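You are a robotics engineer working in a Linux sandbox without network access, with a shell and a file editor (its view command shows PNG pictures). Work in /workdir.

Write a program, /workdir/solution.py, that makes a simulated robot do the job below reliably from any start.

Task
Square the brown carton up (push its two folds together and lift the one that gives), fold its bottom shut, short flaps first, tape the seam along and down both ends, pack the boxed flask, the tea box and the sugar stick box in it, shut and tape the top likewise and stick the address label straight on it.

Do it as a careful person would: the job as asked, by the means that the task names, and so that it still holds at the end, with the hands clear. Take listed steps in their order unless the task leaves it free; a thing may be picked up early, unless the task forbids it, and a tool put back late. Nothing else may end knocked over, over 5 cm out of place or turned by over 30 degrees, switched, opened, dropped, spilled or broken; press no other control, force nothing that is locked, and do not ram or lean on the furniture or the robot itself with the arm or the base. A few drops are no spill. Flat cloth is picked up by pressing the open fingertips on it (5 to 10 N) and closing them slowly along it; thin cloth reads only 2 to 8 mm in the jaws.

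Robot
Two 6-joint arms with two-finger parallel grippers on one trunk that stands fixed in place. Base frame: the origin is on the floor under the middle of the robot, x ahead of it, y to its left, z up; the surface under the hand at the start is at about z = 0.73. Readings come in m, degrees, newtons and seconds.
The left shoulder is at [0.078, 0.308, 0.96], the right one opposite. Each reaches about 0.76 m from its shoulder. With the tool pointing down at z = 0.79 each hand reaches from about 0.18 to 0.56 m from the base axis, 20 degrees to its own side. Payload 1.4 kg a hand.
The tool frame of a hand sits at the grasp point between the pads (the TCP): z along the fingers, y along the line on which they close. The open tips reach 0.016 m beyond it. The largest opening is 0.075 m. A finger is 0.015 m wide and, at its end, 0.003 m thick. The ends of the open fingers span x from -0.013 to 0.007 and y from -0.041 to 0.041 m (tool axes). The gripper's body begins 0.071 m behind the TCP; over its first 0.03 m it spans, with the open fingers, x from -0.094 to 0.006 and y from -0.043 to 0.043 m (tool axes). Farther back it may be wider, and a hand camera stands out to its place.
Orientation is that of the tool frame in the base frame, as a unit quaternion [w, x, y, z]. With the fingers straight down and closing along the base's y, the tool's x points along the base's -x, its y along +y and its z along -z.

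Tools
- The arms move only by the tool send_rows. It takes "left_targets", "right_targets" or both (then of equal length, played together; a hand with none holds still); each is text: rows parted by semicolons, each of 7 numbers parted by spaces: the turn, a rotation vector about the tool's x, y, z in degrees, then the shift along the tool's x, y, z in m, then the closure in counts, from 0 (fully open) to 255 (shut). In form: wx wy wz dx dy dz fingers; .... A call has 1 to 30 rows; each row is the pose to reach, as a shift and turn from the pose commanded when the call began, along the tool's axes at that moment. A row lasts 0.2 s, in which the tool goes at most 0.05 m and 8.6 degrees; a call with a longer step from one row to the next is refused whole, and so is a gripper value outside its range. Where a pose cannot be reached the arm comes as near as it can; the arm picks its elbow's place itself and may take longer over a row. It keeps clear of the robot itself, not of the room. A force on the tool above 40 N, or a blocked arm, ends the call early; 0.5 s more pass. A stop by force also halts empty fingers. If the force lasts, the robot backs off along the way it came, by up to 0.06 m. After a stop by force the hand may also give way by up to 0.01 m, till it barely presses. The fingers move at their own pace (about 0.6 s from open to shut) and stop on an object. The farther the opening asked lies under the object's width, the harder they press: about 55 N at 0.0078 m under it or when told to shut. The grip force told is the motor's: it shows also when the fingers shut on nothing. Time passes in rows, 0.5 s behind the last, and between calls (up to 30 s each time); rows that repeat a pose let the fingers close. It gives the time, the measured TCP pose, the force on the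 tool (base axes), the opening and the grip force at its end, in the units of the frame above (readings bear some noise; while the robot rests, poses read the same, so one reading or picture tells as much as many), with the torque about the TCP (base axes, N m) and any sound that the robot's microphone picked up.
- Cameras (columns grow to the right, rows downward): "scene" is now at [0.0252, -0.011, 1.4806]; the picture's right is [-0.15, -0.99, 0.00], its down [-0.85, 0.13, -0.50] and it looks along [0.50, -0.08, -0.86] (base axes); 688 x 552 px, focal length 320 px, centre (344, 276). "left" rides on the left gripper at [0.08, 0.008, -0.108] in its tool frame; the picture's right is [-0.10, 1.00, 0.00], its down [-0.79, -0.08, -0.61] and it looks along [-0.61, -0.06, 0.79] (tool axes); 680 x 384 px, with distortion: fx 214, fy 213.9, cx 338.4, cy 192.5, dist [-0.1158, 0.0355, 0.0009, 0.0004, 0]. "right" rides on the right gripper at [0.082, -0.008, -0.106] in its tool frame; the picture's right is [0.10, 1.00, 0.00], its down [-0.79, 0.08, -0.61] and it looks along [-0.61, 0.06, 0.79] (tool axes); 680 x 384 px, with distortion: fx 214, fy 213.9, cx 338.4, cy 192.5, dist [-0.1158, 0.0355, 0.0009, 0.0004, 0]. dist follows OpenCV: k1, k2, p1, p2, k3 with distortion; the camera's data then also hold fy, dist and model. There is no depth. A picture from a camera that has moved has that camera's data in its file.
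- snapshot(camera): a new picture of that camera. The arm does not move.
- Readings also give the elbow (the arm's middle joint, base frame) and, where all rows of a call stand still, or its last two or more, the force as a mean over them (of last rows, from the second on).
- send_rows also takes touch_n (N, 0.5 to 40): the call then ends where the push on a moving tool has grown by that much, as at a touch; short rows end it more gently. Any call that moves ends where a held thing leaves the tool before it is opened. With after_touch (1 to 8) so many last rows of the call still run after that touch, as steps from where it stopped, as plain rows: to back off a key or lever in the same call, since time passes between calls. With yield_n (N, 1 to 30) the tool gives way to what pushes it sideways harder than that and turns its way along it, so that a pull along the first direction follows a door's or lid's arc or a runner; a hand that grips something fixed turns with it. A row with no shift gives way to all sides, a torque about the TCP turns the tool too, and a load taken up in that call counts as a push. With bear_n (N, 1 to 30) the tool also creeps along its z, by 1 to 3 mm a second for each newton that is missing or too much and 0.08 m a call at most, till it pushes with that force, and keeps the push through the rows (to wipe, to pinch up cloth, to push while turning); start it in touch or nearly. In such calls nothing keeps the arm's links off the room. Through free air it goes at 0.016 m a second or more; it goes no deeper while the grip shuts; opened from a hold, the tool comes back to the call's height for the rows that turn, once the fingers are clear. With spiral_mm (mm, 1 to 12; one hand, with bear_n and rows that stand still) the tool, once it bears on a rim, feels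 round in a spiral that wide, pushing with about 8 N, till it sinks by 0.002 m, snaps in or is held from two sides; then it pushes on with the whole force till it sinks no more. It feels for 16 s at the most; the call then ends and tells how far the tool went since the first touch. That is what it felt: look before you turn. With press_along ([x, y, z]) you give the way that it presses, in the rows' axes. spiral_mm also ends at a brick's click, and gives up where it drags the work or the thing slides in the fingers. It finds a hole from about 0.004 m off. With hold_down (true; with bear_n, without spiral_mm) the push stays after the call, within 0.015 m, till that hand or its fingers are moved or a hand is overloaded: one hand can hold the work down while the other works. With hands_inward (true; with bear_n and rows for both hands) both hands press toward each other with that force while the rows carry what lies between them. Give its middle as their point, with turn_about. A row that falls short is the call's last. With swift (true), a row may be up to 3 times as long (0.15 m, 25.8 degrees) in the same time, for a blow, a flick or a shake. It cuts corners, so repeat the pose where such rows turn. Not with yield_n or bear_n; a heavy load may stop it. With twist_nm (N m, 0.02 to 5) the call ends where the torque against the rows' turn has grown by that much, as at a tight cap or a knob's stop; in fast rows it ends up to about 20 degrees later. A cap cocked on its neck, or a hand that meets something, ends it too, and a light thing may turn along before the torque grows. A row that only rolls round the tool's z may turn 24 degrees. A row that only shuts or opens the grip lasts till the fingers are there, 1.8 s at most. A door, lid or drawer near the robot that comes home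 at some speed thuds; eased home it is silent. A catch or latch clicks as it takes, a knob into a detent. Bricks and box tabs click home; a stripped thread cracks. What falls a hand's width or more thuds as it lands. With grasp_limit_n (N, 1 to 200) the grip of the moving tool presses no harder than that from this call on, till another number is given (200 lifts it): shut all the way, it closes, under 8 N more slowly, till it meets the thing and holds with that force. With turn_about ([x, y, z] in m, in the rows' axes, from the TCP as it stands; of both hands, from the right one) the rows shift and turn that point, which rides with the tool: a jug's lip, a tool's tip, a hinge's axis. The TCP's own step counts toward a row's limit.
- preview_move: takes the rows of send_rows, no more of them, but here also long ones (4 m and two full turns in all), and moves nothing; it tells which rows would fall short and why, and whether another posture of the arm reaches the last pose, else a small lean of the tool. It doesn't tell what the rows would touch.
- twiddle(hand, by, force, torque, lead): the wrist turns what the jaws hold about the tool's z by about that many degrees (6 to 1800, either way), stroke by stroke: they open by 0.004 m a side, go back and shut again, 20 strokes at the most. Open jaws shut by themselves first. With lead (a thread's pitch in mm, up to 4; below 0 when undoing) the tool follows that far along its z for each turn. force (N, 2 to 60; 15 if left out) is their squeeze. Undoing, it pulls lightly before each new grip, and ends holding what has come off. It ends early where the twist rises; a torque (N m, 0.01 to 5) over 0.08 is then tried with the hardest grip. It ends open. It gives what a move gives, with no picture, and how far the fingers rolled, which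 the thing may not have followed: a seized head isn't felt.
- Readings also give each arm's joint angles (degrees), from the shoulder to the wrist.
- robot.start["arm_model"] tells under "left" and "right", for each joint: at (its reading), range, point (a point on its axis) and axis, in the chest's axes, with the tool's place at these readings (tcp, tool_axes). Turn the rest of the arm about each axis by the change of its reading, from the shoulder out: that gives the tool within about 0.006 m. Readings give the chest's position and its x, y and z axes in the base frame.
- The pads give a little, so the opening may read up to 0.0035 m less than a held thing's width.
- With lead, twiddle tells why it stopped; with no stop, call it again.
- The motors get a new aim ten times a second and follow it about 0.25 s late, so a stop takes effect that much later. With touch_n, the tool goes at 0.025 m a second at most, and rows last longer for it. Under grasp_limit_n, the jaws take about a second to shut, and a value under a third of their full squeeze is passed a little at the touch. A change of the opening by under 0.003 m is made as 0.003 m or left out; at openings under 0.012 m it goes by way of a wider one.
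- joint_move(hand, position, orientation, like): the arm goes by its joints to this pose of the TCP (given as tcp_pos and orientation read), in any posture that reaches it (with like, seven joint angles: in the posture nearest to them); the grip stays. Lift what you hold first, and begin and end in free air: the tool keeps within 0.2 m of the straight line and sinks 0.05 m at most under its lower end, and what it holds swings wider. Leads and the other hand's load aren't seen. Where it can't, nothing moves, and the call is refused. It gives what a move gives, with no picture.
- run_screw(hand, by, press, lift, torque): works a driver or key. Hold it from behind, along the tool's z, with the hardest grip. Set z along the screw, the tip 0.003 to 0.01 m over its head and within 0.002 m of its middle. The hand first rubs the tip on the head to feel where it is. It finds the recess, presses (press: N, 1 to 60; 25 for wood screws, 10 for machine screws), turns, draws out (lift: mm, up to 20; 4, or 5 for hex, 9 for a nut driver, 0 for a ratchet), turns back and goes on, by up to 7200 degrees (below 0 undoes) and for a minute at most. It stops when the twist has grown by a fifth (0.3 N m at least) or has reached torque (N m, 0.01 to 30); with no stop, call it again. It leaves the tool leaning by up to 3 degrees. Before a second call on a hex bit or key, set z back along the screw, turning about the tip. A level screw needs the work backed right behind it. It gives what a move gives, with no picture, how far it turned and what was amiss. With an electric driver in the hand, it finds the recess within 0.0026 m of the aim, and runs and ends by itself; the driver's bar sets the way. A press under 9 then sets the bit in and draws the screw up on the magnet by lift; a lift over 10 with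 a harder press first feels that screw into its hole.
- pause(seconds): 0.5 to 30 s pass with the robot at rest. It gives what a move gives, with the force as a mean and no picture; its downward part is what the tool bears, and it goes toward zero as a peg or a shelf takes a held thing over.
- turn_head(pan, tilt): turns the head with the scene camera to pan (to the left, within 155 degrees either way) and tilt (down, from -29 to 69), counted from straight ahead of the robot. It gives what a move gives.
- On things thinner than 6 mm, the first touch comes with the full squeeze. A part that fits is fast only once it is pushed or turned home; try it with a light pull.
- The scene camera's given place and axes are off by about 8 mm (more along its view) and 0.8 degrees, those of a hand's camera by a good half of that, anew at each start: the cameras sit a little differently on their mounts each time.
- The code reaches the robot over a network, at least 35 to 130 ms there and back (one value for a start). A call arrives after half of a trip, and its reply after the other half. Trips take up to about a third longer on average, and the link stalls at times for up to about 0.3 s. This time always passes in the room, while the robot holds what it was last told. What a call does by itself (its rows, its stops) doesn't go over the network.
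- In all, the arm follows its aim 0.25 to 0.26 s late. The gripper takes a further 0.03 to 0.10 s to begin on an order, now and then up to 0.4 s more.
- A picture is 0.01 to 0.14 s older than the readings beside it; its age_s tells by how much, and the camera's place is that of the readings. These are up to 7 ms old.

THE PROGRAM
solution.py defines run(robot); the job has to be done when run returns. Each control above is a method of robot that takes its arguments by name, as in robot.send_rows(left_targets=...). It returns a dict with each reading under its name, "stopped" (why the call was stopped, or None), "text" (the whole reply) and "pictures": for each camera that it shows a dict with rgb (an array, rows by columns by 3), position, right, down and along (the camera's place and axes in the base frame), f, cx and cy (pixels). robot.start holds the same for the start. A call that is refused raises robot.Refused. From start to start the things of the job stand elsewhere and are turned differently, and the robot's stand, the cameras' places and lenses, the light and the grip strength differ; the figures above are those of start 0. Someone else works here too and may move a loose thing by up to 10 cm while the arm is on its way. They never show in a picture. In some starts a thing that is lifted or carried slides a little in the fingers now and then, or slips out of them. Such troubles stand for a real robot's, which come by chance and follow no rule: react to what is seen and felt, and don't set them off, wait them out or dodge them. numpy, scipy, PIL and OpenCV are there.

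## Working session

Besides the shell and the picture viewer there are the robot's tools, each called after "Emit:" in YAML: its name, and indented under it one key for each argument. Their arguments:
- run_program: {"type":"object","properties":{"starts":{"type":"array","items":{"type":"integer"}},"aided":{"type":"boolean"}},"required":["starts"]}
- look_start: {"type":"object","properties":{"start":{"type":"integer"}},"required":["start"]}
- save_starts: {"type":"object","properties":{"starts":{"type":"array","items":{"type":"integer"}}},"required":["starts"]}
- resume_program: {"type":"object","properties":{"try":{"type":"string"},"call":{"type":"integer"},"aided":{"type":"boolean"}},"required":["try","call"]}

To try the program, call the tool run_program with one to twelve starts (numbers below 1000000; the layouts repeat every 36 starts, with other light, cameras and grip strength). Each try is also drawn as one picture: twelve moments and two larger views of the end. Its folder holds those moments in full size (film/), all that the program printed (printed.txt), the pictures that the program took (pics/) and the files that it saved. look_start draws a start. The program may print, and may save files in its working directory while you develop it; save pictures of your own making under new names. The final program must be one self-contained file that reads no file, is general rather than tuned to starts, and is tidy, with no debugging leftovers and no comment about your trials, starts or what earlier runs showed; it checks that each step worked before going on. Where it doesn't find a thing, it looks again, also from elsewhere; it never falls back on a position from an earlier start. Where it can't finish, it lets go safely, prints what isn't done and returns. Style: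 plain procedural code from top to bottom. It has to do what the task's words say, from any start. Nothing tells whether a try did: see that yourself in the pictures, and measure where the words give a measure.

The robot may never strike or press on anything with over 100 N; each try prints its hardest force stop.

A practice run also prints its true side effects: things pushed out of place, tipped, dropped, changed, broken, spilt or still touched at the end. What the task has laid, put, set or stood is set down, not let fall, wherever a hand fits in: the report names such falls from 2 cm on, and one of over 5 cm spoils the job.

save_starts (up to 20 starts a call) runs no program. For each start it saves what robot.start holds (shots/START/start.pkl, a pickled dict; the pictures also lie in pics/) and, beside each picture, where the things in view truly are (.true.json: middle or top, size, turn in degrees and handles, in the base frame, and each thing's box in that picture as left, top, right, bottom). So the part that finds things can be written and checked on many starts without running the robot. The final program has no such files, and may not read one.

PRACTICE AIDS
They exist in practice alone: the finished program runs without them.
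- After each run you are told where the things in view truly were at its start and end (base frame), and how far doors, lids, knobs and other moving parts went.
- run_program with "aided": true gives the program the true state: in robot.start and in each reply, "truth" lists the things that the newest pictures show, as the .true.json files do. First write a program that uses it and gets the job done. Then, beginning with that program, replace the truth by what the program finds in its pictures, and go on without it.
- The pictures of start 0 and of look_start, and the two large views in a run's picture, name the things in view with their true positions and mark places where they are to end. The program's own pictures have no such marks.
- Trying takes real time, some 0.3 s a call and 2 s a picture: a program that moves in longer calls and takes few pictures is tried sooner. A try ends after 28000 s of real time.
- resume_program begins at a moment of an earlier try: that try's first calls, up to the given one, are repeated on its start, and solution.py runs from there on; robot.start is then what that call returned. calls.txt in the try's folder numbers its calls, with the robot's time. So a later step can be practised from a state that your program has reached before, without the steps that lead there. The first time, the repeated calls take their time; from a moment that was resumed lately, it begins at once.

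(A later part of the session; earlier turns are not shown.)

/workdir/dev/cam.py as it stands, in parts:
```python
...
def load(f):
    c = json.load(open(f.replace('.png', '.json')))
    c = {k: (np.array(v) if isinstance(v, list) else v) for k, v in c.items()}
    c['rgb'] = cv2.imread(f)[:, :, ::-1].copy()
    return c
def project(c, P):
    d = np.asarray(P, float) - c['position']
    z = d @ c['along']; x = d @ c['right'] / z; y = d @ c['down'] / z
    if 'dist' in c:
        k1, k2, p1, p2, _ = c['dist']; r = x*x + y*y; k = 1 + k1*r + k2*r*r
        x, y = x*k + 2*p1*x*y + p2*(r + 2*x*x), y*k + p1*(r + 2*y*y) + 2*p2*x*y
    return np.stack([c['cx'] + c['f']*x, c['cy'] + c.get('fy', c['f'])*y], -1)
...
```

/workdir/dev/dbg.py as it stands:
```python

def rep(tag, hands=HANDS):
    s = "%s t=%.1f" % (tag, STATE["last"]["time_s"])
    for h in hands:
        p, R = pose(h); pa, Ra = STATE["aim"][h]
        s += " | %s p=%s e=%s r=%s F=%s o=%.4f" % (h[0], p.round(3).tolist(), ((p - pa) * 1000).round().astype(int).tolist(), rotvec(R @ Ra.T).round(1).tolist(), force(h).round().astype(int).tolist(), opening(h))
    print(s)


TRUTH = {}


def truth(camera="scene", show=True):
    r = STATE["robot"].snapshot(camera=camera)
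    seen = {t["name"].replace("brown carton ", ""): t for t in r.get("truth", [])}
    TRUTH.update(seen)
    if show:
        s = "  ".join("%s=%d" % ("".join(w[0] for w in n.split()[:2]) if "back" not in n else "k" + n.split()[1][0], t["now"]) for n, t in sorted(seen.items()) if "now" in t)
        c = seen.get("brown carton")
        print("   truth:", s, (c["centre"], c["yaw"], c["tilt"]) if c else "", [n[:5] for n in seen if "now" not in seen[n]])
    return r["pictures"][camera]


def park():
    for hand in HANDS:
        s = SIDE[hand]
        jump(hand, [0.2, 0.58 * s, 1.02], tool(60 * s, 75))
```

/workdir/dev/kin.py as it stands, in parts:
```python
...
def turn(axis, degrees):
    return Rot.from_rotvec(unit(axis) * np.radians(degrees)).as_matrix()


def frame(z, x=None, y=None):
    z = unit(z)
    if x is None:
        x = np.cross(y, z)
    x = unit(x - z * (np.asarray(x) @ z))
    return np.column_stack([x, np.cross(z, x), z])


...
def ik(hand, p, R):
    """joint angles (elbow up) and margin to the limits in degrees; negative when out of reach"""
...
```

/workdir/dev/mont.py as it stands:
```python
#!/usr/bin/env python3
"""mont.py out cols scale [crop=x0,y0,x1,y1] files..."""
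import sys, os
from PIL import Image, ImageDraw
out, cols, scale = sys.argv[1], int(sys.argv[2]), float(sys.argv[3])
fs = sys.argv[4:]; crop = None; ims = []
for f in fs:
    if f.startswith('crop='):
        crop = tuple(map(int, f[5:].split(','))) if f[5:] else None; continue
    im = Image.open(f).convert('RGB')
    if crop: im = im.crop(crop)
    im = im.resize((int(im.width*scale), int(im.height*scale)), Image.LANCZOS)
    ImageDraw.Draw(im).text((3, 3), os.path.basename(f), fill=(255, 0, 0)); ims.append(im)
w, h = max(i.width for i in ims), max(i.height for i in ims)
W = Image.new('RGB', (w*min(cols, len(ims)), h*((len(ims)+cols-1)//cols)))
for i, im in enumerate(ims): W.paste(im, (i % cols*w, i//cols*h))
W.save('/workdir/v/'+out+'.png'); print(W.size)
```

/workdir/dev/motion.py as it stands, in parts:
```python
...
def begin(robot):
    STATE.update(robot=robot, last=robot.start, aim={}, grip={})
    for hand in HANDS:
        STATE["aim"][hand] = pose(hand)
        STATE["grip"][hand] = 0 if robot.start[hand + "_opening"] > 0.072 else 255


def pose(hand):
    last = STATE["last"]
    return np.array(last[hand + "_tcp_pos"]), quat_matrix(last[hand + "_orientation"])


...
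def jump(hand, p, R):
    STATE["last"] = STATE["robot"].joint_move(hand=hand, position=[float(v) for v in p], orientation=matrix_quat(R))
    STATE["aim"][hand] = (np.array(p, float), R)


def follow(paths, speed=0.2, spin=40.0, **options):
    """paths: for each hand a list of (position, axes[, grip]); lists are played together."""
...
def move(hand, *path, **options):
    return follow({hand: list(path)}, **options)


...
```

Emit:
run_program:
  starts: [25]
  aided: true

```text
start 25: the program ran to its end; ended at 19 s after 24 calls; force stops 0; side effects: wp carton is still touched; wp carton right is still touched; wp carton back is still touched; wp carton left is still touched; picture: runs/006_start25/film.png
truly, at the start (base frame, m): brown carton middle [0.4, -0.092, 0.732], turned -87.0 degrees; boxed flask middle [0.288, 0.256, 0.757], turned -87.0 degrees; brown carton inside top [0.355, -0.094, 0.818], turned -87.0 degrees; tea box middle [0.446, 0.206, 0.751], turned -16.0 degrees; sugar stick box middle [0.422, 0.102, 0.747], turned -177.0 degrees; address label middle [0.574, 0.148, 0.805], turned -76.0 degrees; brown carton left bottom flap middle [0.309, -0.061, 0.739], turned to 0.0 degrees (shut 90.0, open 0.0); brown carton front bottom flap middle [0.306, -0.096, 0.732], turned to 0.0 degrees (shut 90.0, open 0.0); brown carton left wall middle [0.398, -0.057, 0.739], turned to 2.0 degrees (shut 90.0, open 0.0); brown carton back bottom flap middle [0.314, -0.266, 0.742], turned to 0.0 degrees (shut 90.0, open 0.0); brown carton left top flap middle [0.488, -0.052, 0.739], turned to 0.0 degrees (shut 90.0, open 0.0); brown carton back wall middle [0.408, -0.262, 0.742], turned to 178.0 degrees (shut 90.0, open 0.0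); brown carton front top flap middle [0.494, -0.087, 0.732], turned to 0.0 degrees (shut 90.0, open 0.0); brown carton back top flap middle [0.502, -0.257, 0.742], turned to 0.0 degrees (shut 90.0, open 0.0); label feeder middle [0.599, 0.154, 0.767], turned -76.0 degrees; red tape gun middle [0.401, -0.476, 0.759], turned 7.0 degrees
truly, at the end (base frame, m): brown carton middle [0.402, -0.084, 0.732], turned -89.0 degrees; boxed flask middle [0.288, 0.256, 0.757], turned -87.0 degrees; brown carton inside top [0.358, -0.085, 0.819], turned -89.0 degrees; tea box middle [0.446, 0.206, 0.751], turned -16.0 degrees; sugar stick box middle [0.422, 0.102, 0.747], turned -177.0 degrees; address label middle [0.574, 0.148, 0.805], turned -76.0 degrees; red tape gun middle [0.402, -0.476, 0.759], turned 7.0 degrees; brown carton left wall middle [0.402, -0.049, 0.74], turned to 2.0 degrees (shut 90.0, open 0.0); brown carton left bottom flap middle [0.312, -0.051, 0.74], turned to 0.0 degrees (shut 90.0, open 0.0); brown carton back wall middle [0.406, -0.254, 0.741], turned to 178.0 degrees (shut 90.0, open 0.0); brown carton front bottom flap middle [0.309, -0.086, 0.732], turned to 0.0 degrees (shut 90.0, open 0.0); brown carton left top flap middle [0.491, -0.047, 0.74], turned to 0.0 degrees (shut 90.0, open 0.0); brown carton back bottom flap middle [0.312, -0.256, 0.741], turned to 0.0 degrees (shut 90.0, open 0.0); brown carton front top flap middle [0.496, -0.082, 0.732], turned to 0.0 degrees (shut 90.0, open 0.0); brown carton back top flap middle [0.5, -0.252, 0.741], turned to 0.0 degrees (shut 90.0, open 0.0); label feeder middle [0.599, 0.154, 0.767], turned -76.0 degrees
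truly, parts that move: brown carton left bottom flap turns from 90 (shut) to 0 (open) degrees: 0 at the start, 0 to 0 on the way, 0 at the end; brown carton front bottom flap turns from 90 (shut) to 0 (open) degrees: 0 at the start, 0 to 0 on the way, 0 at the end; brown carton left wall turns from 90 (shut) to 0 (open) degrees: 2 at the start, 2 to 2 on the way, 2 at the end; brown carton back bottom flap turns from 90 (shut) to 0 (open) degrees: 0 at the start, 0 to 0 on the way, 0 at the end; brown carton left top flap turns from 90 (shut) to 0 (open) degrees: 0 at the start, 0 to 0 on the way, 0 at the end; brown carton back wall turns from 90 (shut) to 0 (open) degrees: 178 at the start, 178 to 178 on the way, 178 at the end; brown carton front top flap turns from 90 (shut) to 0 (open) degrees: 0 at the start, 0 to 0 on the way, 0 at the end; brown carton back top flap turns from 90 (shut) to 0 (open) degrees: 0 at the start, 0 to 0 on the way, 0 at the end
 the force on the tool changed by as much as was asked; the commanded pose now lies on the row's line, as far along as the tool got
touch t=11.7 | l p=[0.374, 0.038, 0.751] e=[0, 0, 0] r=[0.0, 0.0, 0.0] F=[0, 0, 1] o=0.0000 | r p=[0.373, -0.413, 0.769] e=[1, -1, 2] r=[-0.4, -0.5, -0.1] F=[-1, 0, 0] o=0.0000
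time_s: 11.7
left_tcp_pos: [0.3736, 0.0379, 0.7506]
left_orientation: [0.192, 0.466, 0.858, -0.103]
left_wrist_force: [0.0, 0.0, 1.3]
left_moment: [0.04, 0.03, 0.02]
left_opening: 0.0
left_grasp_force: 35.0
left_joint angles: [38.5, 36.5, 0.0, 114.3, 5.1, 82.3, -16.8]
left_elbow: [0.1978, 0.1899, 1.
STOP stopped in row 7 (right hand): the force on the tool changed by as much as was asked; the commanded pose now lies on the row's line, as far along as the tool got
touch t=13.8 | l p=[0.374, 0.038, 0.751] e=[0, 0, 0] r=[-0.2, -0.0, 0.1] F=[1, 0, 0] o=0.0000 | r p=[0.371, -0.412, 0.746] e=[0, 0, 0] r=[0.0, 0.0, 0.0] F=[0, -1, 0] o=0.0000
   truth: kb=0  kw=178  fb=0  ft=0  lb=0  lt=0  lw=2  rb=0  rw=2 ([0.4, -0.092, 0.732], -87.0, 0) ['brown', 'boxed', 'insid', 'tea b', 'sugar', 'addre', 'red t']
push t=15.5 | l p=[0.374, 0.038, 0.751] e=[0, 0, 0] r=[-0.2, -0.0, 0.1] F=[-1, 0, 1] o=0.0000 | r p=[0.372, -0.405, 0.746] e=[2, -5, -1] r=[-0.8, -0.3, -0.2] F=[-1, -1, 3] o=0.0000
   truth: kb=0  kt=0  kw=178  fb=0  ft=0  lb=0  lt=0  lw=2 ([0.4, -0.092, 0.732], -87.0, 0) ['brown', 'boxed', 'insid', 'tea b', 'sugar', 'addre', 'red t', 'label']
push t=16.7 | l p=[0.374, 0.038, 0.751] e=[0, 0, 0] r=[-0.2, -0.0, 0.1] F=[-1, 0, 0] o=0.0000 | r p=[0.374, -0.396, 0.746] e=[4, -8, -1] r=[-1.3, -0.9, -0.3] F=[1, -5, 1] o=0.0000
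   truth: kb=0  kt=0  kw=178  fb=0  ft=0  lb=0  lt=0  lw=2 ([0.401, -0.09, 0.732], -88.0, 0) ['brown', 'boxed', 'insid', 'tea b', 'sugar', 'addre', 'red t', 'label']
push t=17.9 | l p=[0.374, 0.038, 0.751] e=[0, 0, 0] r=[-0.0, 0.0, 0.1] F=[-1, 0, 1] o=0.0000 | r p=[0.381, -0.391, 0.746] e=[12, -15, -1] r=[-2.6, -2.7, -0.4] F=[1, -4, 0] o=0.0000
   truth: kb=0  kt=0  kw=178  fb=0  ft=0  lb=0  lt=0  lw=2 ([0.402, -0.087, 0.732], -89.0, 0) ['brown', 'boxed', 'insid', 'tea b', 'sugar', 'addre', 'red t', 'label']
push t=19.0 | l p=[0.374, 0.04, 0.751] e=[0, 2, 0] r=[0.4, -0.2, 0.3] F=[0, 0, 1] o=0.0000 | r p=[0.386, -0.387, 0.746] e=[17, -23, -1] r=[-4.1, -3.8, -0.6] F=[0, -6, 3] o=0.0000
   truth: kb=0  kt=0  kw=178  fb=0  ft=0  lb=0  lt=0  lw=2 ([0.402, -0.084, 0.732], -89.0, 0) ['brown', 'boxed', 'insid', 'tea b', 'sugar', 'addre', 'red t', 'label']
```

```bash
cd /workdir; P=runs/006_start25/pics; ls $P/*.png | xargs -n1 basename | tr '\n' ' '; L=($(ls $P/*_left.png)); R=($(ls $P/*_right.png)); S=($(ls $P/*_scene.png)); dev/mont.py a 2 1.5 crop=140,0,540,260 ${L[2]} ${R[2]} ${L[3]} ${R[3]} crop=170,130,570,390 ${S[2]} ${S[-1]}; head -8 runs/006_start25/printed.txt | cut -c1-300
```

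```text
000_left.png 000_right.png 000_scene.png 004_scene.png 009_left.png 010_right.png 013_scene.png 014_left.png 015_right.png 017_scene.png 019_scene.png 021_scene.png 023_scene.png 024_left.png 025_right.png (1200, 1170)
   truth: kb=0 ([0.4, -0.092, 0.732], -87.0, 0) ['brown', 'boxed', 'insid', 'tea b', 'sugar', 'addre', 'red t']
['brown carton', 'boxed flask', 'inside', 'tea box', 'sugar stick box', 'address label', 'red tape gun', 'back bottom flap']
[0.3937 0.0278 0.73  ] [ 0.4152 -0.3816  0.73  ] 3.0000000000000004
above t=9.5 | l p=[0.374, 0.038, 0.771] e=[1, 0, 3] r=[-0.2, -0.2, 0.1] F=[0, 0, 1] o=0.0000 | r p=[0.373, -0.412, 0.769] e=[1, -1, 2] r=[-0.4, -0.3, 0.1] F=[0, 0, 1] o=0.0000
STOP stopped in row 6 (left hand): the force on the tool changed by as much as was asked; the commanded pose now lies on the row's line, as far along as the tool got
touch t=11.7 | l p=[0.374, 0.038, 0.751] e=[0, 0, 0] r=[0.0, 0.0, 0.0] F=[0, 0, 1] o=0.0000 | r p=[0.373, -0.413, 0.769] e=[1, -1, 2] r=[-0.4, -0.5, -0.1] F=[-1, 0, 0] o=0.0000
time_s: 11.7
left_tcp_pos: [0.3736, 0.0379, 0.7506]
```

View /workdir/v/a.png

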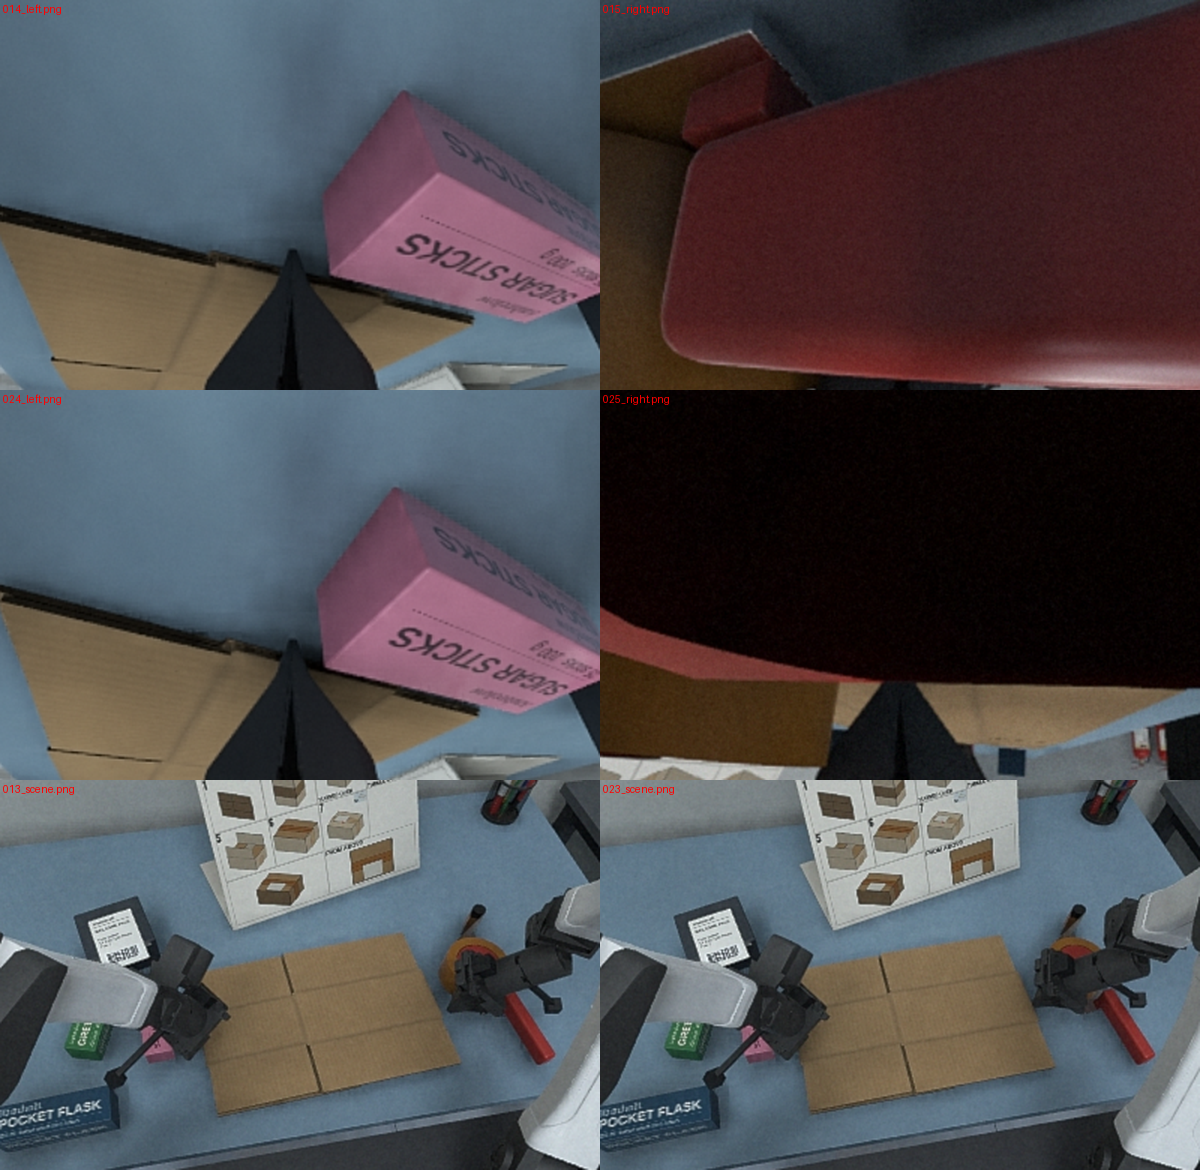

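```bash
cd /workdir/dev; python3 -c "
from cam import *
ims=[]
res=.0033
for s in range(36):
    out=None
    for cam in ['scene','right']:
        c=load(f'../shots/{s}/pics/000_{cam}.png')
        a,b=np.meshgrid(np.arange(.5,-.85,-res),np.arange(.92,.12,-res))
        P=np.stack([b,a,np.full_like(a,.745)],-1)
        m=project(c,P).astype(np.float32)
        im=cv2.remap(c['rgb'],m[...,0],m[...,1],cv2.INTER_AREA)
        im=np.clip(im*(125/np.median(c['rgb'])),0,255).astype(np.uint8)
        d=P-c['position'];z=d@c['along']
        if out is None: out=im
        else:
            ok=(z>0.3*np.linalg.norm(d,axis=-1))&(m[...,0]>0)&(m[...,0]<680)&(m[...,1]>0)&(m[...,1]<384)&(a<c['position'][1]-.10)&((m[...,1]<165)|(m[...,0]<175))
            out[ok]=im[ok]
    for x in np.arange(.2,.91,.1):
        for y in np.arange(-.8,.5,.1): cv2.circle(out,(int((.5-y)/res),int((.92-x)/res)),2 if abs(y)<1e-6 or abs(x-.4)<1e-6 else 1,(255,255,0),-1)
    cv2.putText(out,str(s),(3,20),0,.7,(255,0,0),2)
    ims.append(out)
for k in range(2):
  cv2.imwrite(f'../v/top{k}.png',np.vstack([np.hstack(ims[k*18+i*3:k*18+i*3+3]) for i in range(6)])[:,:,::-1])
"
```

```text
(no output)
```

View /workdir/v/top0.png

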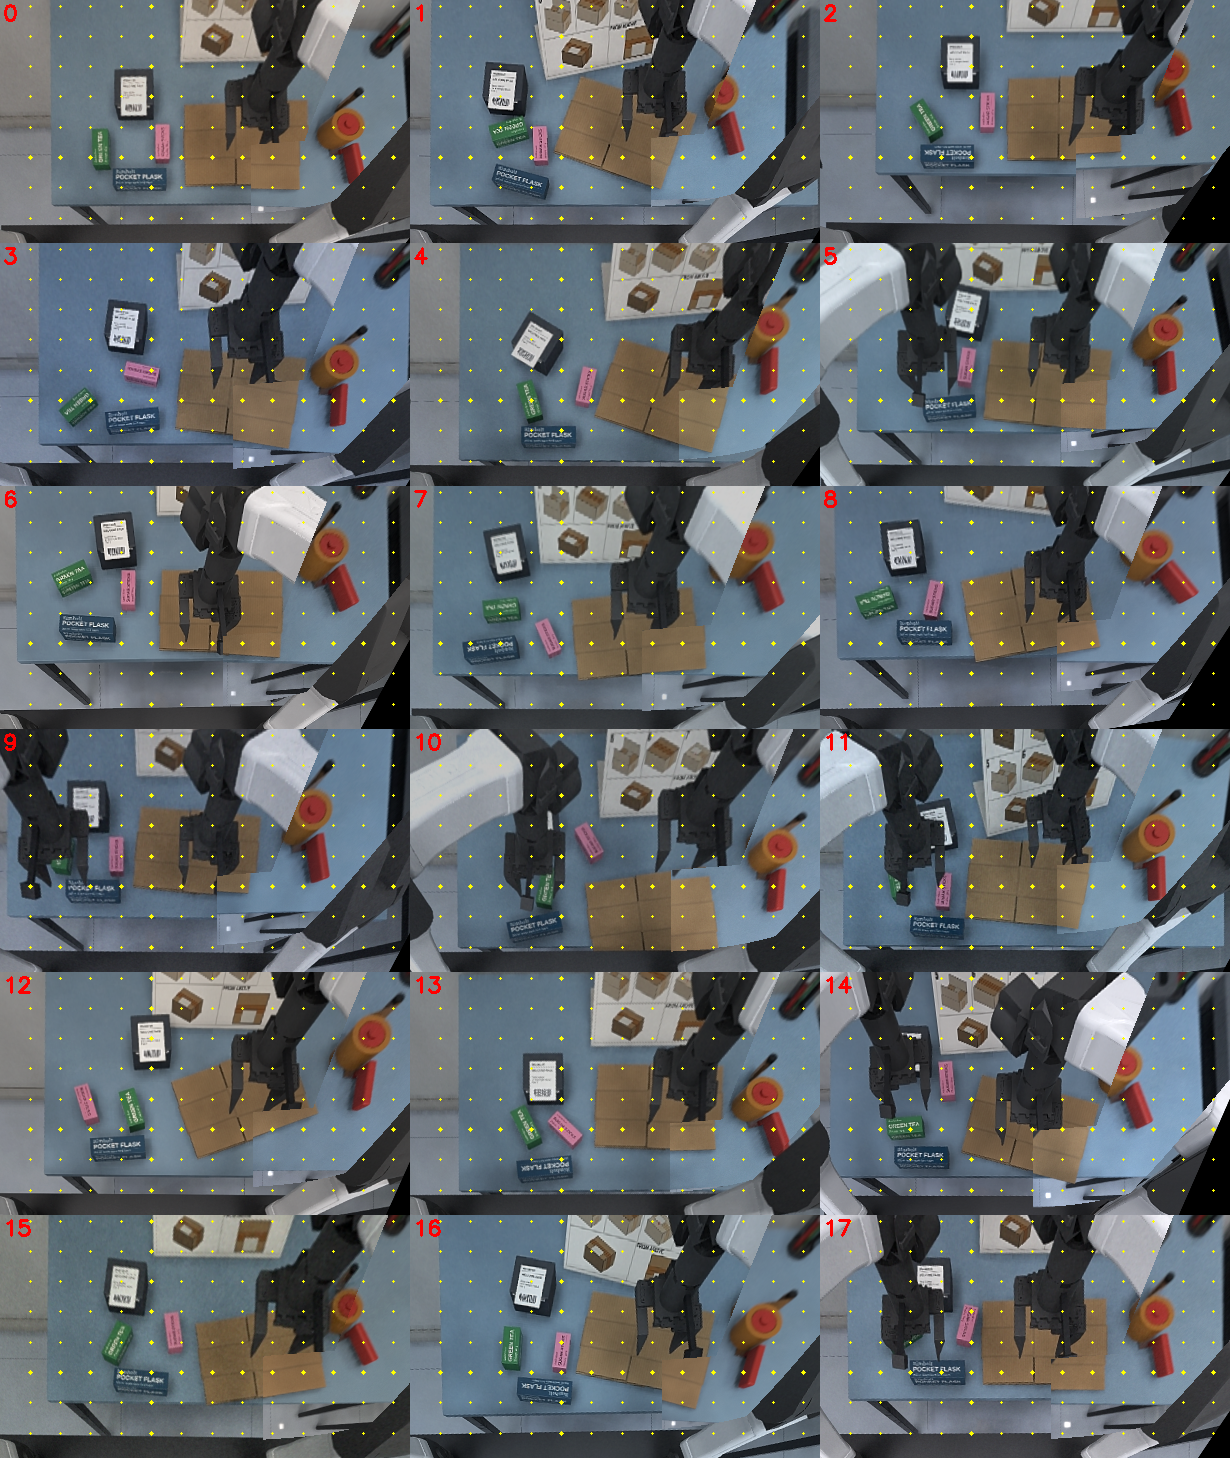

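View /workdir/v/top1.png

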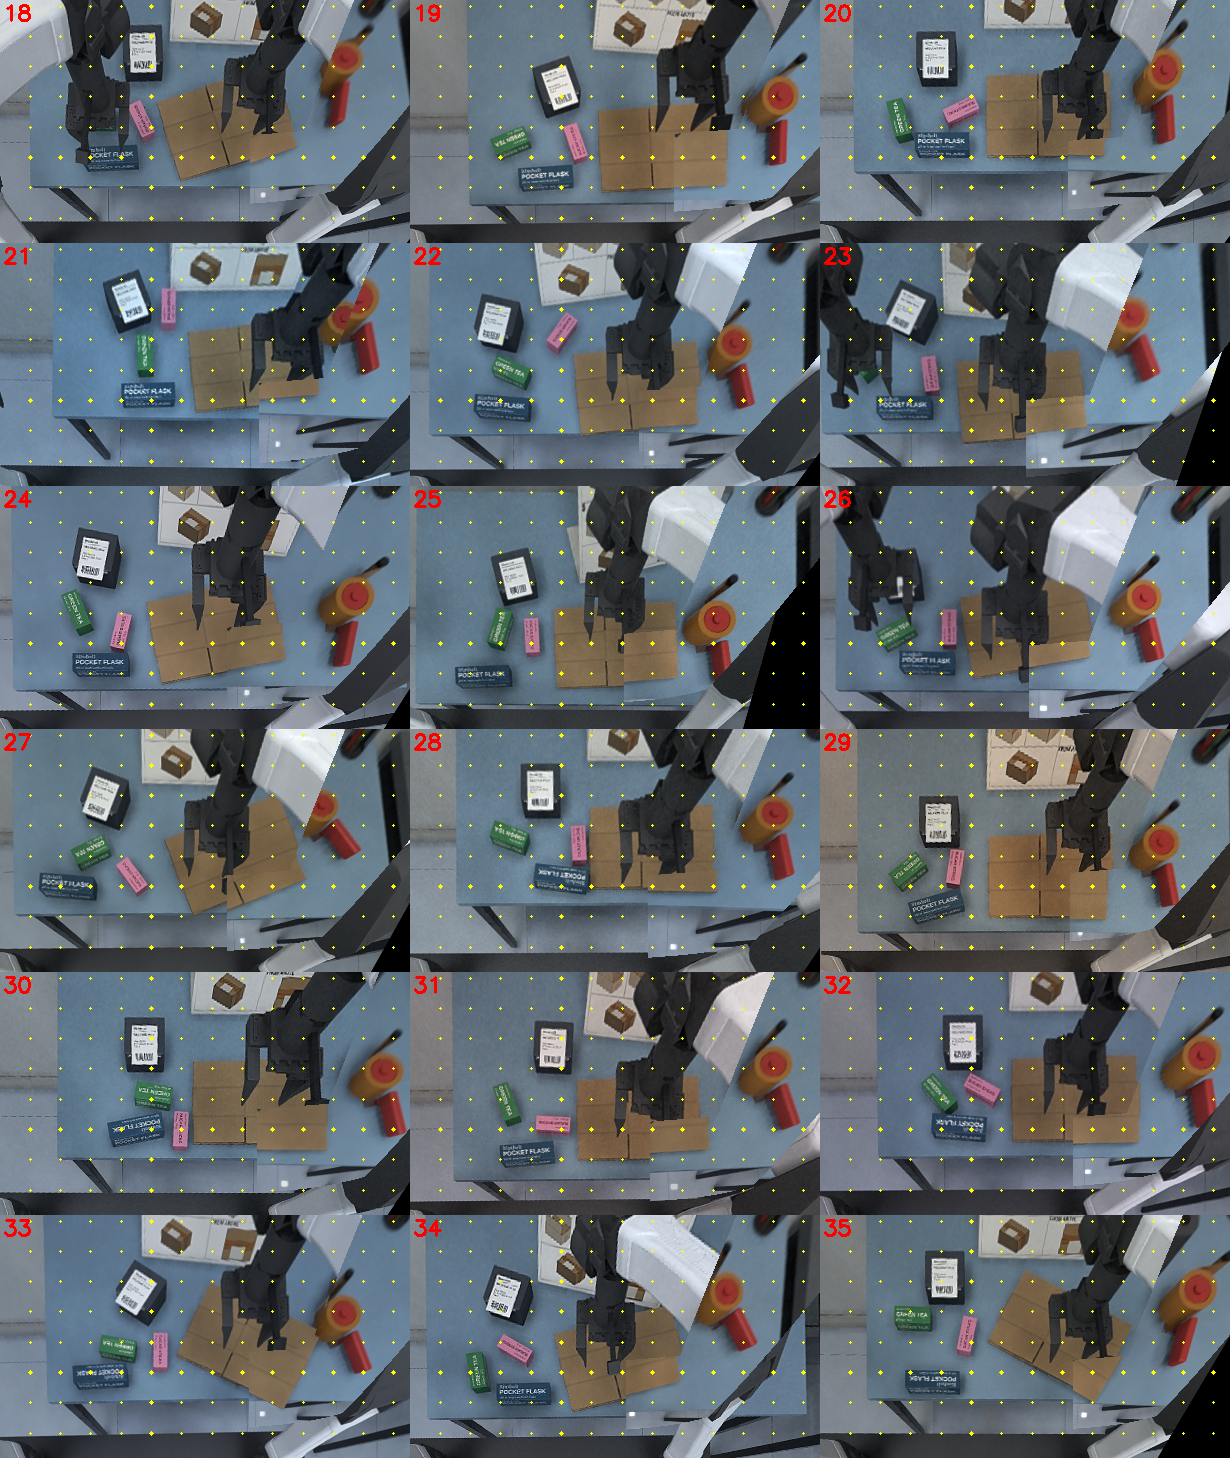

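```bash
cd /workdir
cd dev; cat > ex2.py <<'EOF'

def run(robot):
    begin(robot)
    park()
    robot.turn_head(pan=-10, tilt=60)
    truth(show=False); truth()
    c = TRUTH["brown carton"]
    u = turn(Z, c["yaw"] + 90) @ X; v = np.cross(Z, u)
    fl = np.array(c["centre"]) + 0.12 * v; fl[2] = 0.73
    fr = fl - 0.41 * v
    down = frame(-Z, x=-u)
    RL = turn(u, -42) @ down; RR = turn(u, 40) @ down
    tipl = np.array([0, 0, 0.016]); tipr = np.array([0, -0.039, 0.016])
    pl = fl + 0.008 * v - RL @ tipl
    pr = fr - 0.012 * v - RR @ tipr
    jump("left", pl + 0.1 * Z, RL); jump("right", pr + 0.1 * Z, RR)
    follow({"left": [(pl + 0.02 * Z, RL, 255)], "right": [(pr + 0.02 * Z, RR, 0)]}); rep("above")
    move("left", (pl - 0.02 * Z, RL), touch_n=3, speed=0.03); rep("touch", ["left"]); print(pl)
    move("right", (pr - 0.02 * Z, RR), touch_n=3, speed=0.03); rep("touch", ["right"]); print(pr)
    truth(); truth("left", False); truth("right", False)
    pl = pose("left")[0] + 0.002 * Z; pr = pose("right")[0] + 0.002 * Z
    follow({"left": [(pl - 0.02 * v, RL)], "right": [(pr + 0.03 * v, RR)]}, speed=0.03); rep("push"); truth()
    truth("left", False); truth("right", False)
    for a in (10, 20, 35, 50, 70, 90):
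        p = pr + 0.03 * v + 0.17 * ((1 - np.cos(np.radians(a))) * v + np.sin(np.radians(a)) * Z) - 0.02 * a / 90 * (Z + v)
        move("right", (p, RR), speed=0.05); rep("arc %d" % a); truth()
    move("right", (p - 0.06 * v + 0.06 * Z, RR), speed=0.05); rep("off"); truth()
    robot.pause(seconds=5); truth()
EOF
cat kin.py motion.py dbg.py ex2.py > ../solution.py
```

```text
(no output)
```

Emit:
run_program:
  starts: [29]
  aided: true

```text
start 29: the program crashed; ended at 6 s after 7 calls; force stops 0; side effects: none; picture: runs/007_start29/film.png
truly, at the start (base frame, m): brown carton middle [0.438, -0.165, 0.732], turned -90.0 degrees; boxed flask middle [0.328, 0.122, 0.757], turned -75.0 degrees; brown carton inside top [0.393, -0.165, 0.818], turned -90.0 degrees; tea box middle [0.445, 0.217, 0.751], turned 129.0 degrees; sugar stick box middle [0.455, 0.063, 0.747], turned 171.0 degrees; address label middle [0.563, 0.11, 0.805], turned -90.0 degrees; brown carton front bottom flap middle [0.344, -0.165, 0.732], turned to 0.0 degrees (shut 90.0, open 0.0); brown carton left bottom flap middle [0.348, -0.13, 0.739], turned to 0.0 degrees (shut 90.0, open 0.0); brown carton back bottom flap middle [0.344, -0.335, 0.742], turned to 0.0 degrees (shut 90.0, open 0.0); brown carton left wall middle [0.438, -0.13, 0.739], turned to 2.0 degrees (shut 90.0, open 0.0); brown carton back wall middle [0.438, -0.335, 0.742], turned to 178.0 degrees (shut 90.0, open 0.0); brown carton front top flap middle [0.532, -0.165, 0.732], turned to 0.0 degrees (shut 90.0, open 0.0); brown carton left top flap middle [0.528, -0.13, 0.739], turned to 0.0 degrees (shut 90.0, open 0.0); brown carton back top flap middle [0.532, -0.335, 0.742], turned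 to 0.0 degrees (shut 90.0, open 0.0)
truly, at the end (base frame, m): brown carton middle [0.438, -0.165, 0.732], turned -90.0 degrees; boxed flask middle [0.328, 0.122, 0.757], turned -75.0 degrees; brown carton inside top [0.393, -0.165, 0.818], turned -90.0 degrees; tea box middle [0.445, 0.217, 0.751], turned 129.0 degrees; sugar stick box middle [0.455, 0.063, 0.747], turned 171.0 degrees; address label middle [0.563, 0.11, 0.805], turned -90.0 degrees; brown carton left wall middle [0.438, -0.13, 0.739], turned to 2.0 degrees (shut 90.0, open 0.0); brown carton left bottom flap middle [0.348, -0.13, 0.739], turned to 0.0 degrees (shut 90.0, open 0.0); brown carton left top flap middle [0.528, -0.13, 0.739], turned to 0.0 degrees (shut 90.0, open 0.0); brown carton front bottom flap middle [0.344, -0.165, 0.732], turned to 0.0 degrees (shut 90.0, open 0.0); brown carton front top flap middle [0.532, -0.165, 0.732], turned to 0.0 degrees (shut 90.0, open 0.0); label feeder middle [0.589, 0.11, 0.767], turned -90.0 degrees; brown carton back wall middle [0.438, -0.335, 0.742], turned to 178.0 degrees (shut 90.0, open 0.0); brown carton back bottom flap middle [0.344, -0.335, 0.742], turned to 0.0 degrees (shut 90.0, open 0.0); brown carton back top flap middle [0.532, -0.335, 0.742], turned to 0.0 degrees (shut 90.0, open 0.0); red tape gun middle [0.492, -0.601, 0.759], turned 10.0 degrees
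truly, parts that move: brown carton front bottom flap turns from 90 (shut) to 0 (open) degrees: 0 at the start, 0 to 0 on the way, 0 at the end; brown carton left bottom flap turns from 90 (shut) to 0 (open) degrees: 0 at the start, 0 to 0 on the way, 0 at the end; brown carton back bottom flap turns from 90 (shut) to 0 (open) degrees: 0 at the start, 0 to 0 on the way, 0 at the end; brown carton left wall turns from 90 (shut) to 0 (open) degrees: 2 at the start, 2 to 2 on the way, 2 at the end; brown carton back wall turns from 90 (shut) to 0 (open) degrees: 178 at the start, 178 to 178 on the way, 178 at the end; brown carton front top flap turns from 90 (shut) to 0 (open) degrees: 0 at the start, 0 to 0 on the way, 0 at the end; brown carton left top flap turns from 90 (shut) to 0 (open) degrees: 0 at the start, 0 to 0 on the way, 0 at the end; brown carton back top flap turns from 90 (shut) to 0 (open) degrees: 0 at the start, 0 to 0 on the way, 0 at the end
   truth: kb=0  kw=178 ([0.438, -0.165, 0.732], -90.0, 0) ['brown', 'boxed', 'insid', 'tea b', 'sugar', 'addre', 'red t']
Traceback (most recent call last):
  File "solution.py", line 213, in run
    jump("left", pl + 0.1 * Z, RL); jump("right", pr + 0.1 * Z, RR)
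                                    ~~~~^^^^^^^^^^^^^^^^^^^^^^^^^^^
  File "solution.py", line 117, in jump
    STATE["last"] = STATE["robot"].joint_move(hand=hand, position=[float(v) for v in p], orientation=matrix_quat(R))
                    ~~~~~~~~~~~~~~~~~~~~~~~~~^^^^^^^^^^^^^^^^^^^^^^^^^^^^^^^^^^^^^^^^^^^^^^^^^^^^^^^^^^^^^^^^^^^^^^^
Refused: it found no way there; nothing moved
```

```bash
cd /workdir/dev; cat > t.py <<'EOF'
from kin import *
def tool(yaw, pitch, roll=0.0):
    return turn(Z, yaw) @ turn(Y, pitch - 90) @ np.diag([-1.0, 1, -1]) @ turn(Z, roll)
down=frame(-Z,x=-X)
for x in (.35,.44,.5):
 for y in (-.35,-.46):
  for fwd in (0,15,30):
    RR=turn(X,40)@turn(Y,-fwd)@down
    o=[]
    for dz,dy in ((0,0),(.1,0),(.17,.17),(.15,.24)):
        p=np.array([x,y+dy,.73+dz])-RR@[0,-.039,.016]
        o.append(round(ik('right',p,RR)[1]))
    print(x,y,fwd,o,ik('right',np.array([x,y,.73])-RR@[0,-.039,.016],RR)[0].round())
EOF
python3 t.py
```

```text
0.35 -0.35 0 [40, 22, 34, 48] [-22.  45. 104.  48.  54. -28.]
0.35 -0.35 15 [46, 41, 51, 49] [-26.  35. 122.  26.  48. -22.]
0.35 -0.35 30 [36, 41, 35, 34] [-30.  29. 139.  -1.  43. -13.]
0.35 -0.46 0 [20, 4, 17, 32] [-37.  57.  82.  68.  59. -44.]
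0.35 -0.46 15 [38, 20, 36, 49] [-41.  47.  99.  50.  50. -42.]
0.35 -0.46 30 [40, 39, 42, 33] [-46.  40. 115.  30.  42. -37.]
0.44 -0.35 0 [28, 12, 24, 36] [-18.  59.  75.  60.  52. -23.]
0.44 -0.35 15 [46, 38, 51, 56] [-21.  46.  99.  32.  48. -14.]
0.44 -0.35 30 [43, 43, 54, 53] [-23.  38. 121.   1.  45.  -3.]
0.44 -0.46 0 [3, -14, 9, 23] [-30.  75.  43.  85.  56. -37.]
0.44 -0.46 15 [32, 16, 35, 49] [-34.  59.  75.  56.  49. -32.]
0.44 -0.46 30 [40, 40, 47, 52] [-37.  48.  98.  28.  42. -23.]
0.5 -0.35 0 [13, -5, 11, 22] [-16.  75.  43.  75.  52. -20.]
0.5 -0.35 15 [46, 32, 44, 54] [-18.  56.  80.  40.  48. -11.]
0.5 -0.35 30 [44, 44, 57, 64] [-19.  46. 105.   6.  46.   1.]
0.5 -0.46 0 [-34, -43, -8, 10] [-27.  90.  14.  98.  55. -34.]
0.5 -0.46 15 [22, 5, 29, 44] [-30.  71.  50.  66.  48. -27.]
0.5 -0.46 30 [40, 40, 48, 54] [-32.  56.  83.  31.  42. -17.]
```

```bash
cd /workdir/dev; sed -i 's/    down = frame(-Z, x=-u)/    down = turn(v, -20) @ frame(-Z, x=-u)/' ex2.py; cat kin.py motion.py dbg.py ex2.py > ../solution.py
```

```text
(no output)
```

Emit:
run_program:
  starts: [29]
  aided: true

```text
start 29: the program ran to its end; ended at 29 s after 33 calls; force stops 0; side effects: none; picture: runs/008_start29/film.png
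truly, at the start (base frame, m): brown carton middle [0.438, -0.165, 0.732], turned -90.0 degrees; boxed flask middle [0.328, 0.122, 0.757], turned -75.0 degrees; brown carton inside top [0.393, -0.165, 0.818], turned -90.0 degrees; tea box middle [0.445, 0.217, 0.751], turned 129.0 degrees; sugar stick box middle [0.455, 0.063, 0.747], turned 171.0 degrees; address label middle [0.563, 0.11, 0.805], turned -90.0 degrees; brown carton front bottom flap middle [0.344, -0.165, 0.732], turned to 0.0 degrees (shut 90.0, open 0.0); brown carton left bottom flap middle [0.348, -0.13, 0.739], turned to 0.0 degrees (shut 90.0, open 0.0); brown carton back bottom flap middle [0.344, -0.335, 0.742], turned to 0.0 degrees (shut 90.0, open 0.0); brown carton left wall middle [0.438, -0.13, 0.739], turned to 2.0 degrees (shut 90.0, open 0.0); brown carton back wall middle [0.438, -0.335, 0.742], turned to 178.0 degrees (shut 90.0, open 0.0); brown carton front top flap middle [0.532, -0.165, 0.732], turned to 0.0 degrees (shut 90.0, open 0.0); brown carton left top flap middle [0.528, -0.13, 0.739], turned to 0.0 degrees (shut 90.0, open 0.0); brown carton back top flap middle [0.532, -0.335, 0.742], turned to 0.0 degrees (shut 90.0, open 0.0)
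truly, at the end (base frame, m): brown carton middle [0.438, -0.165, 0.732], turned -90.0 degrees; boxed flask middle [0.328, 0.122, 0.757], turned -75.0 degrees; brown carton inside top [0.393, -0.165, 0.818], turned -90.0 degrees; tea box middle [0.445, 0.217, 0.751], turned 129.0 degrees; sugar stick box middle [0.455, 0.063, 0.747], turned 171.0 degrees; address label middle [0.563, 0.11, 0.805], turned -90.0 degrees; brown carton left wall middle [0.438, -0.13, 0.739], turned to 2.0 degrees (shut 90.0, open 0.0); brown carton left bottom flap middle [0.348, -0.13, 0.739], turned to 0.0 degrees (shut 90.0, open 0.0); brown carton left top flap middle [0.528, -0.13, 0.739], turned to 0.0 degrees (shut 90.0, open 0.0); brown carton front bottom flap middle [0.344, -0.165, 0.732], turned to 0.0 degrees (shut 90.0, open 0.0); brown carton front top flap middle [0.532, -0.165, 0.732], turned to 0.0 degrees (shut 90.0, open 0.0); label feeder middle [0.589, 0.11, 0.767], turned -90.0 degrees; brown carton back wall middle [0.438, -0.335, 0.742], turned to 178.0 degrees (shut 90.0, open 0.0); brown carton back bottom flap middle [0.344, -0.335, 0.742], turned to 0.0 degrees (shut 90.0, open 0.0); brown carton back top flap middle [0.532, -0.335, 0.742], turned to 0.0 degrees (shut 90.0, open 0.0); red tape gun middle [0.492, -0.601, 0.759], turned 10.0 degrees
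truly, parts that move: brown carton front bottom flap turns from 90 (shut) to 0 (open) degrees: 0 at the start, 0 to 0 on the way, 0 at the end; brown carton left bottom flap turns from 90 (shut) to 0 (open) degrees: 0 at the start, 0 to 0 on the way, 0 at the end; brown carton back bottom flap turns from 90 (shut) to 0 (open) degrees: 0 at the start, 0 to 0 on the way, 0 at the end; brown carton left wall turns from 90 (shut) to 0 (open) degrees: 2 at the start, 2 to 2 on the way, 2 at the end; brown carton back wall turns from 90 (shut) to 0 (open) degrees: 178 at the start, 178 to 178 on the way, 178 at the end; brown carton front top flap turns from 90 (shut) to 0 (open) degrees: 0 at the start, 0 to 0 on the way, 0 at the end; brown carton left top flap turns from 90 (shut) to 0 (open) degrees: 0 at the start, 0 to 0 on the way, 0 at the end; brown carton back top flap turns from 90 (shut) to 0 (open) degrees: 0 at the start, 0 to 0 on the way, 0 at the end
-0.1] F=[-1, 0, 1] o=0.0000 | r p=[0.431, -0.416, 0.813] e=[-2, -1, -4] r=[-0.0, 0.7, -0.1] F=[1, 0, -1] o=0.0750
   truth: kb=0  kt=0  kw=178  fb=0  ft=0  lb=0  lt=0  lw=2  rb=0  rw=2 ([0.438, -0.165, 0.732], -90.0, 0) ['brown', 'boxed', 'insid', 'tea b', 'sugar', 'addre']
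arc 20 t=14.2 | l p=[0.433, -0.046, 0.765] e=[1, 2, 2] r=[-0.2, -0.2, -0.1] F=[-2, 1, 0] o=0.0000 | r p=[0.431, -0.412, 0.839] e=[-2, -2, -4] r=[-0.0, 0.7, -0.1] F=[-2, 1, -1] o=0.0750
   truth: kb=0  kt=0  kw=178  fb=0  ft=0  lb=0  lt=0  lw=2  rb=0  rw=2 ([0.438, -0.165, 0.732], -90.0, 0) ['brown', 'boxed', 'insid', 'tea b', 'sugar', 'addre']
arc 35 t=15.6 | l p=[0.434, -0.046, 0.765] e=[1, 1, 2] r=[-0.2, -0.2, -0.1] F=[-2, 1, 0] o=0.0000 | r p=[0.434, -0.396, 0.877] e=[1, -3, -3] r=[-0.3, 0.2, -0.1] F=[1, -1, 0] o=0.0750
   truth: kb=0  kt=0  kw=178  fb=0  ft=0  lb=0  lt=0  lw=2  rb=0  rw=2 ([0.438, -0.165, 0.732], -90.0, 0) ['brown', 'boxed', 'insid', 'tea b', 'sugar', 'addre']
arc 50 t=17.1 | l p=[0.434, -0.046, 0.766] e=[1, 1, 2] r=[-0.2, -0.2, -0.1] F=[-1, 0, 0] o=0.0000 | r p=[0.433, -0.37, 0.907] e=[1, -4, -2] r=[-0.2, 0.1, -0.1] F=[1, -1, -1] o=0.0750
   truth: kb=0  kt=0  kw=178  fb=0  ft=0  lb=0  lt=0  lw=2  rb=0  rw=2 ([0.438, -0.165, 0.732], -90.0, 0) ['brown', 'boxed', 'insid', 'tea b', 'sugar', 'addre']
arc 70 t=18.9 | l p=[0.434, -0.046, 0.766] e=[1, 1, 2] r=[-0.2, -0.2, -0.1] F=[0, 0, 0] o=0.0000 | r p=[0.433, -0.32, 0.932] e=[0, -1, -2] r=[0.4, 0.3, -0.0] F=[5, -3, 0] o=0.0750
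   truth: kb=0  kt=0  kw=178  fb=0  ft=0  lb=0  lt=0  lw=2  rb=0  rw=2 ([0.438, -0.165, 0.732], -90.0, 0) ['brown', 'boxed', 'insid', 'tea b', 'sugar', 'addre']
arc 90 t=20.9 | l p=[0.434, -0.046, 0.766] e=[1, 1, 2] r=[-0.2, -0.2, -0.1] F=[-1, 1, 1] o=0.0000 | r p=[0.433, -0.267, 0.939] e=[1, -1, 0] r=[0.4, 0.3, 0.1] F=[2, -1, 1] o=0.0750
   truth: kb=0  kt=0  kw=178  fb=0  ft=0  lb=0  lt=0  lw=2  rw=2 ([0.438, -0.165, 0.732], -90.0, 0) ['brown', 'boxed', 'insid', 'tea b', 'sugar', 'addre', 'label']
off t=23.3 | l p=[0.434, -0.047, 0.765] e=[1, 1, 2] r=[-0.2, -0.2, -0.1] F=[-1, 1, 0] o=0.0000 | r p=[0.432, -0.326, 1.0] e=[-1, 0, 0] r=[-0.3, 0.4, -0.2] F=[-3, 2, -1] o=0.0750
   truth: kb=0  kt=0  kw=178  fb=0  ft=0  lb=0  lt=0  lw=2  rw=2 ([0.438, -0.165, 0.732], -90.0, 0) ['brown', 'boxed', 'insid', 'tea b', 'sugar', 'addre', 'label']
   truth: kb=0  kt=0  kw=178  fb=0  ft=0  lb=0  lt=0  lw=2  rw=2 ([0.438, -0.165, 0.732], -90.0, 0) ['brown', 'boxed', 'insid', 'tea b', 'sugar', 'addre', 'label']
```

```bash
cd /workdir; grep -v "truth:" runs/008_start29/printed.txt | cut -c1-200 | head -9; P=runs/008_start29/pics; L=($(ls $P/*_left.png)); R=($(ls $P/*_right.png)); S=($(ls $P/*_scene.png)); dev/mont.py a 3 1.2 crop=140,0,540,260 ${L[1]} ${R[1]} ${R[2]} crop=170,130,570,390 ${S[3]} ${S[4]}
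```

```text
above t=8.0 | l p=[0.432, -0.028, 0.764] e=[0, -1, 3] r=[0.1, 0.1, -0.1] F=[-3, 2, 1] o=0.0000 | r p=[0.433, -0.446, 0.788] e=[0, 0, 1] r=[-0.4, 0.0, 0.4] F=[-2, 2, 2] o=0.0750
STOP stopped in row 2 (left hand): the force on the tool changed by as much as was asked; the commanded pose now lies on the row's line, as far along as the tool got
touch t=8.9 | l p=[0.432, -0.028, 0.761] e=[0, 0, 0] r=[0.0, 0.0, 0.0] F=[0, 0, 0] o=0.0000
[ 0.4325 -0.0269  0.7412]
STOP stopped in row 2 (right hand): the force on the tool changed by as much as was asked; the commanded pose now lies on the row's line, as far along as the tool got
touch t=9.8 | r p=[0.433, -0.446, 0.788] e=[0, 0, 0] r=[0.0, 0.0, 0.0] F=[0, -1, 0] o=0.0750
[ 0.4325 -0.4468  0.7666]
push t=11.7 | l p=[0.433, -0.046, 0.765] e=[1, 2, 2] r=[-0.2, -0.2, -0.1] F=[-1, 2, 1] o=0.0000 | r p=[0.432, -0.417, 0.787] e=[-1, -1, -2] r=[-0.0, 0.6, 0.0] F=[2, -1, -1] o=0.0750
arc 10 t=13.0 | l p=[0.433, -0.046, 0.765] e=[1, 2, 2] r=[-0.2, -0.2, -0.1] F=[-1, 0, 1] o=0.0000 | r p=[0.431, -0.416, 0.813] e=[-2, -1, -4] r=[-0.0, 0.7, -0.1] F=[1, 0, -1] o=0.0750
(1440, 624)
```

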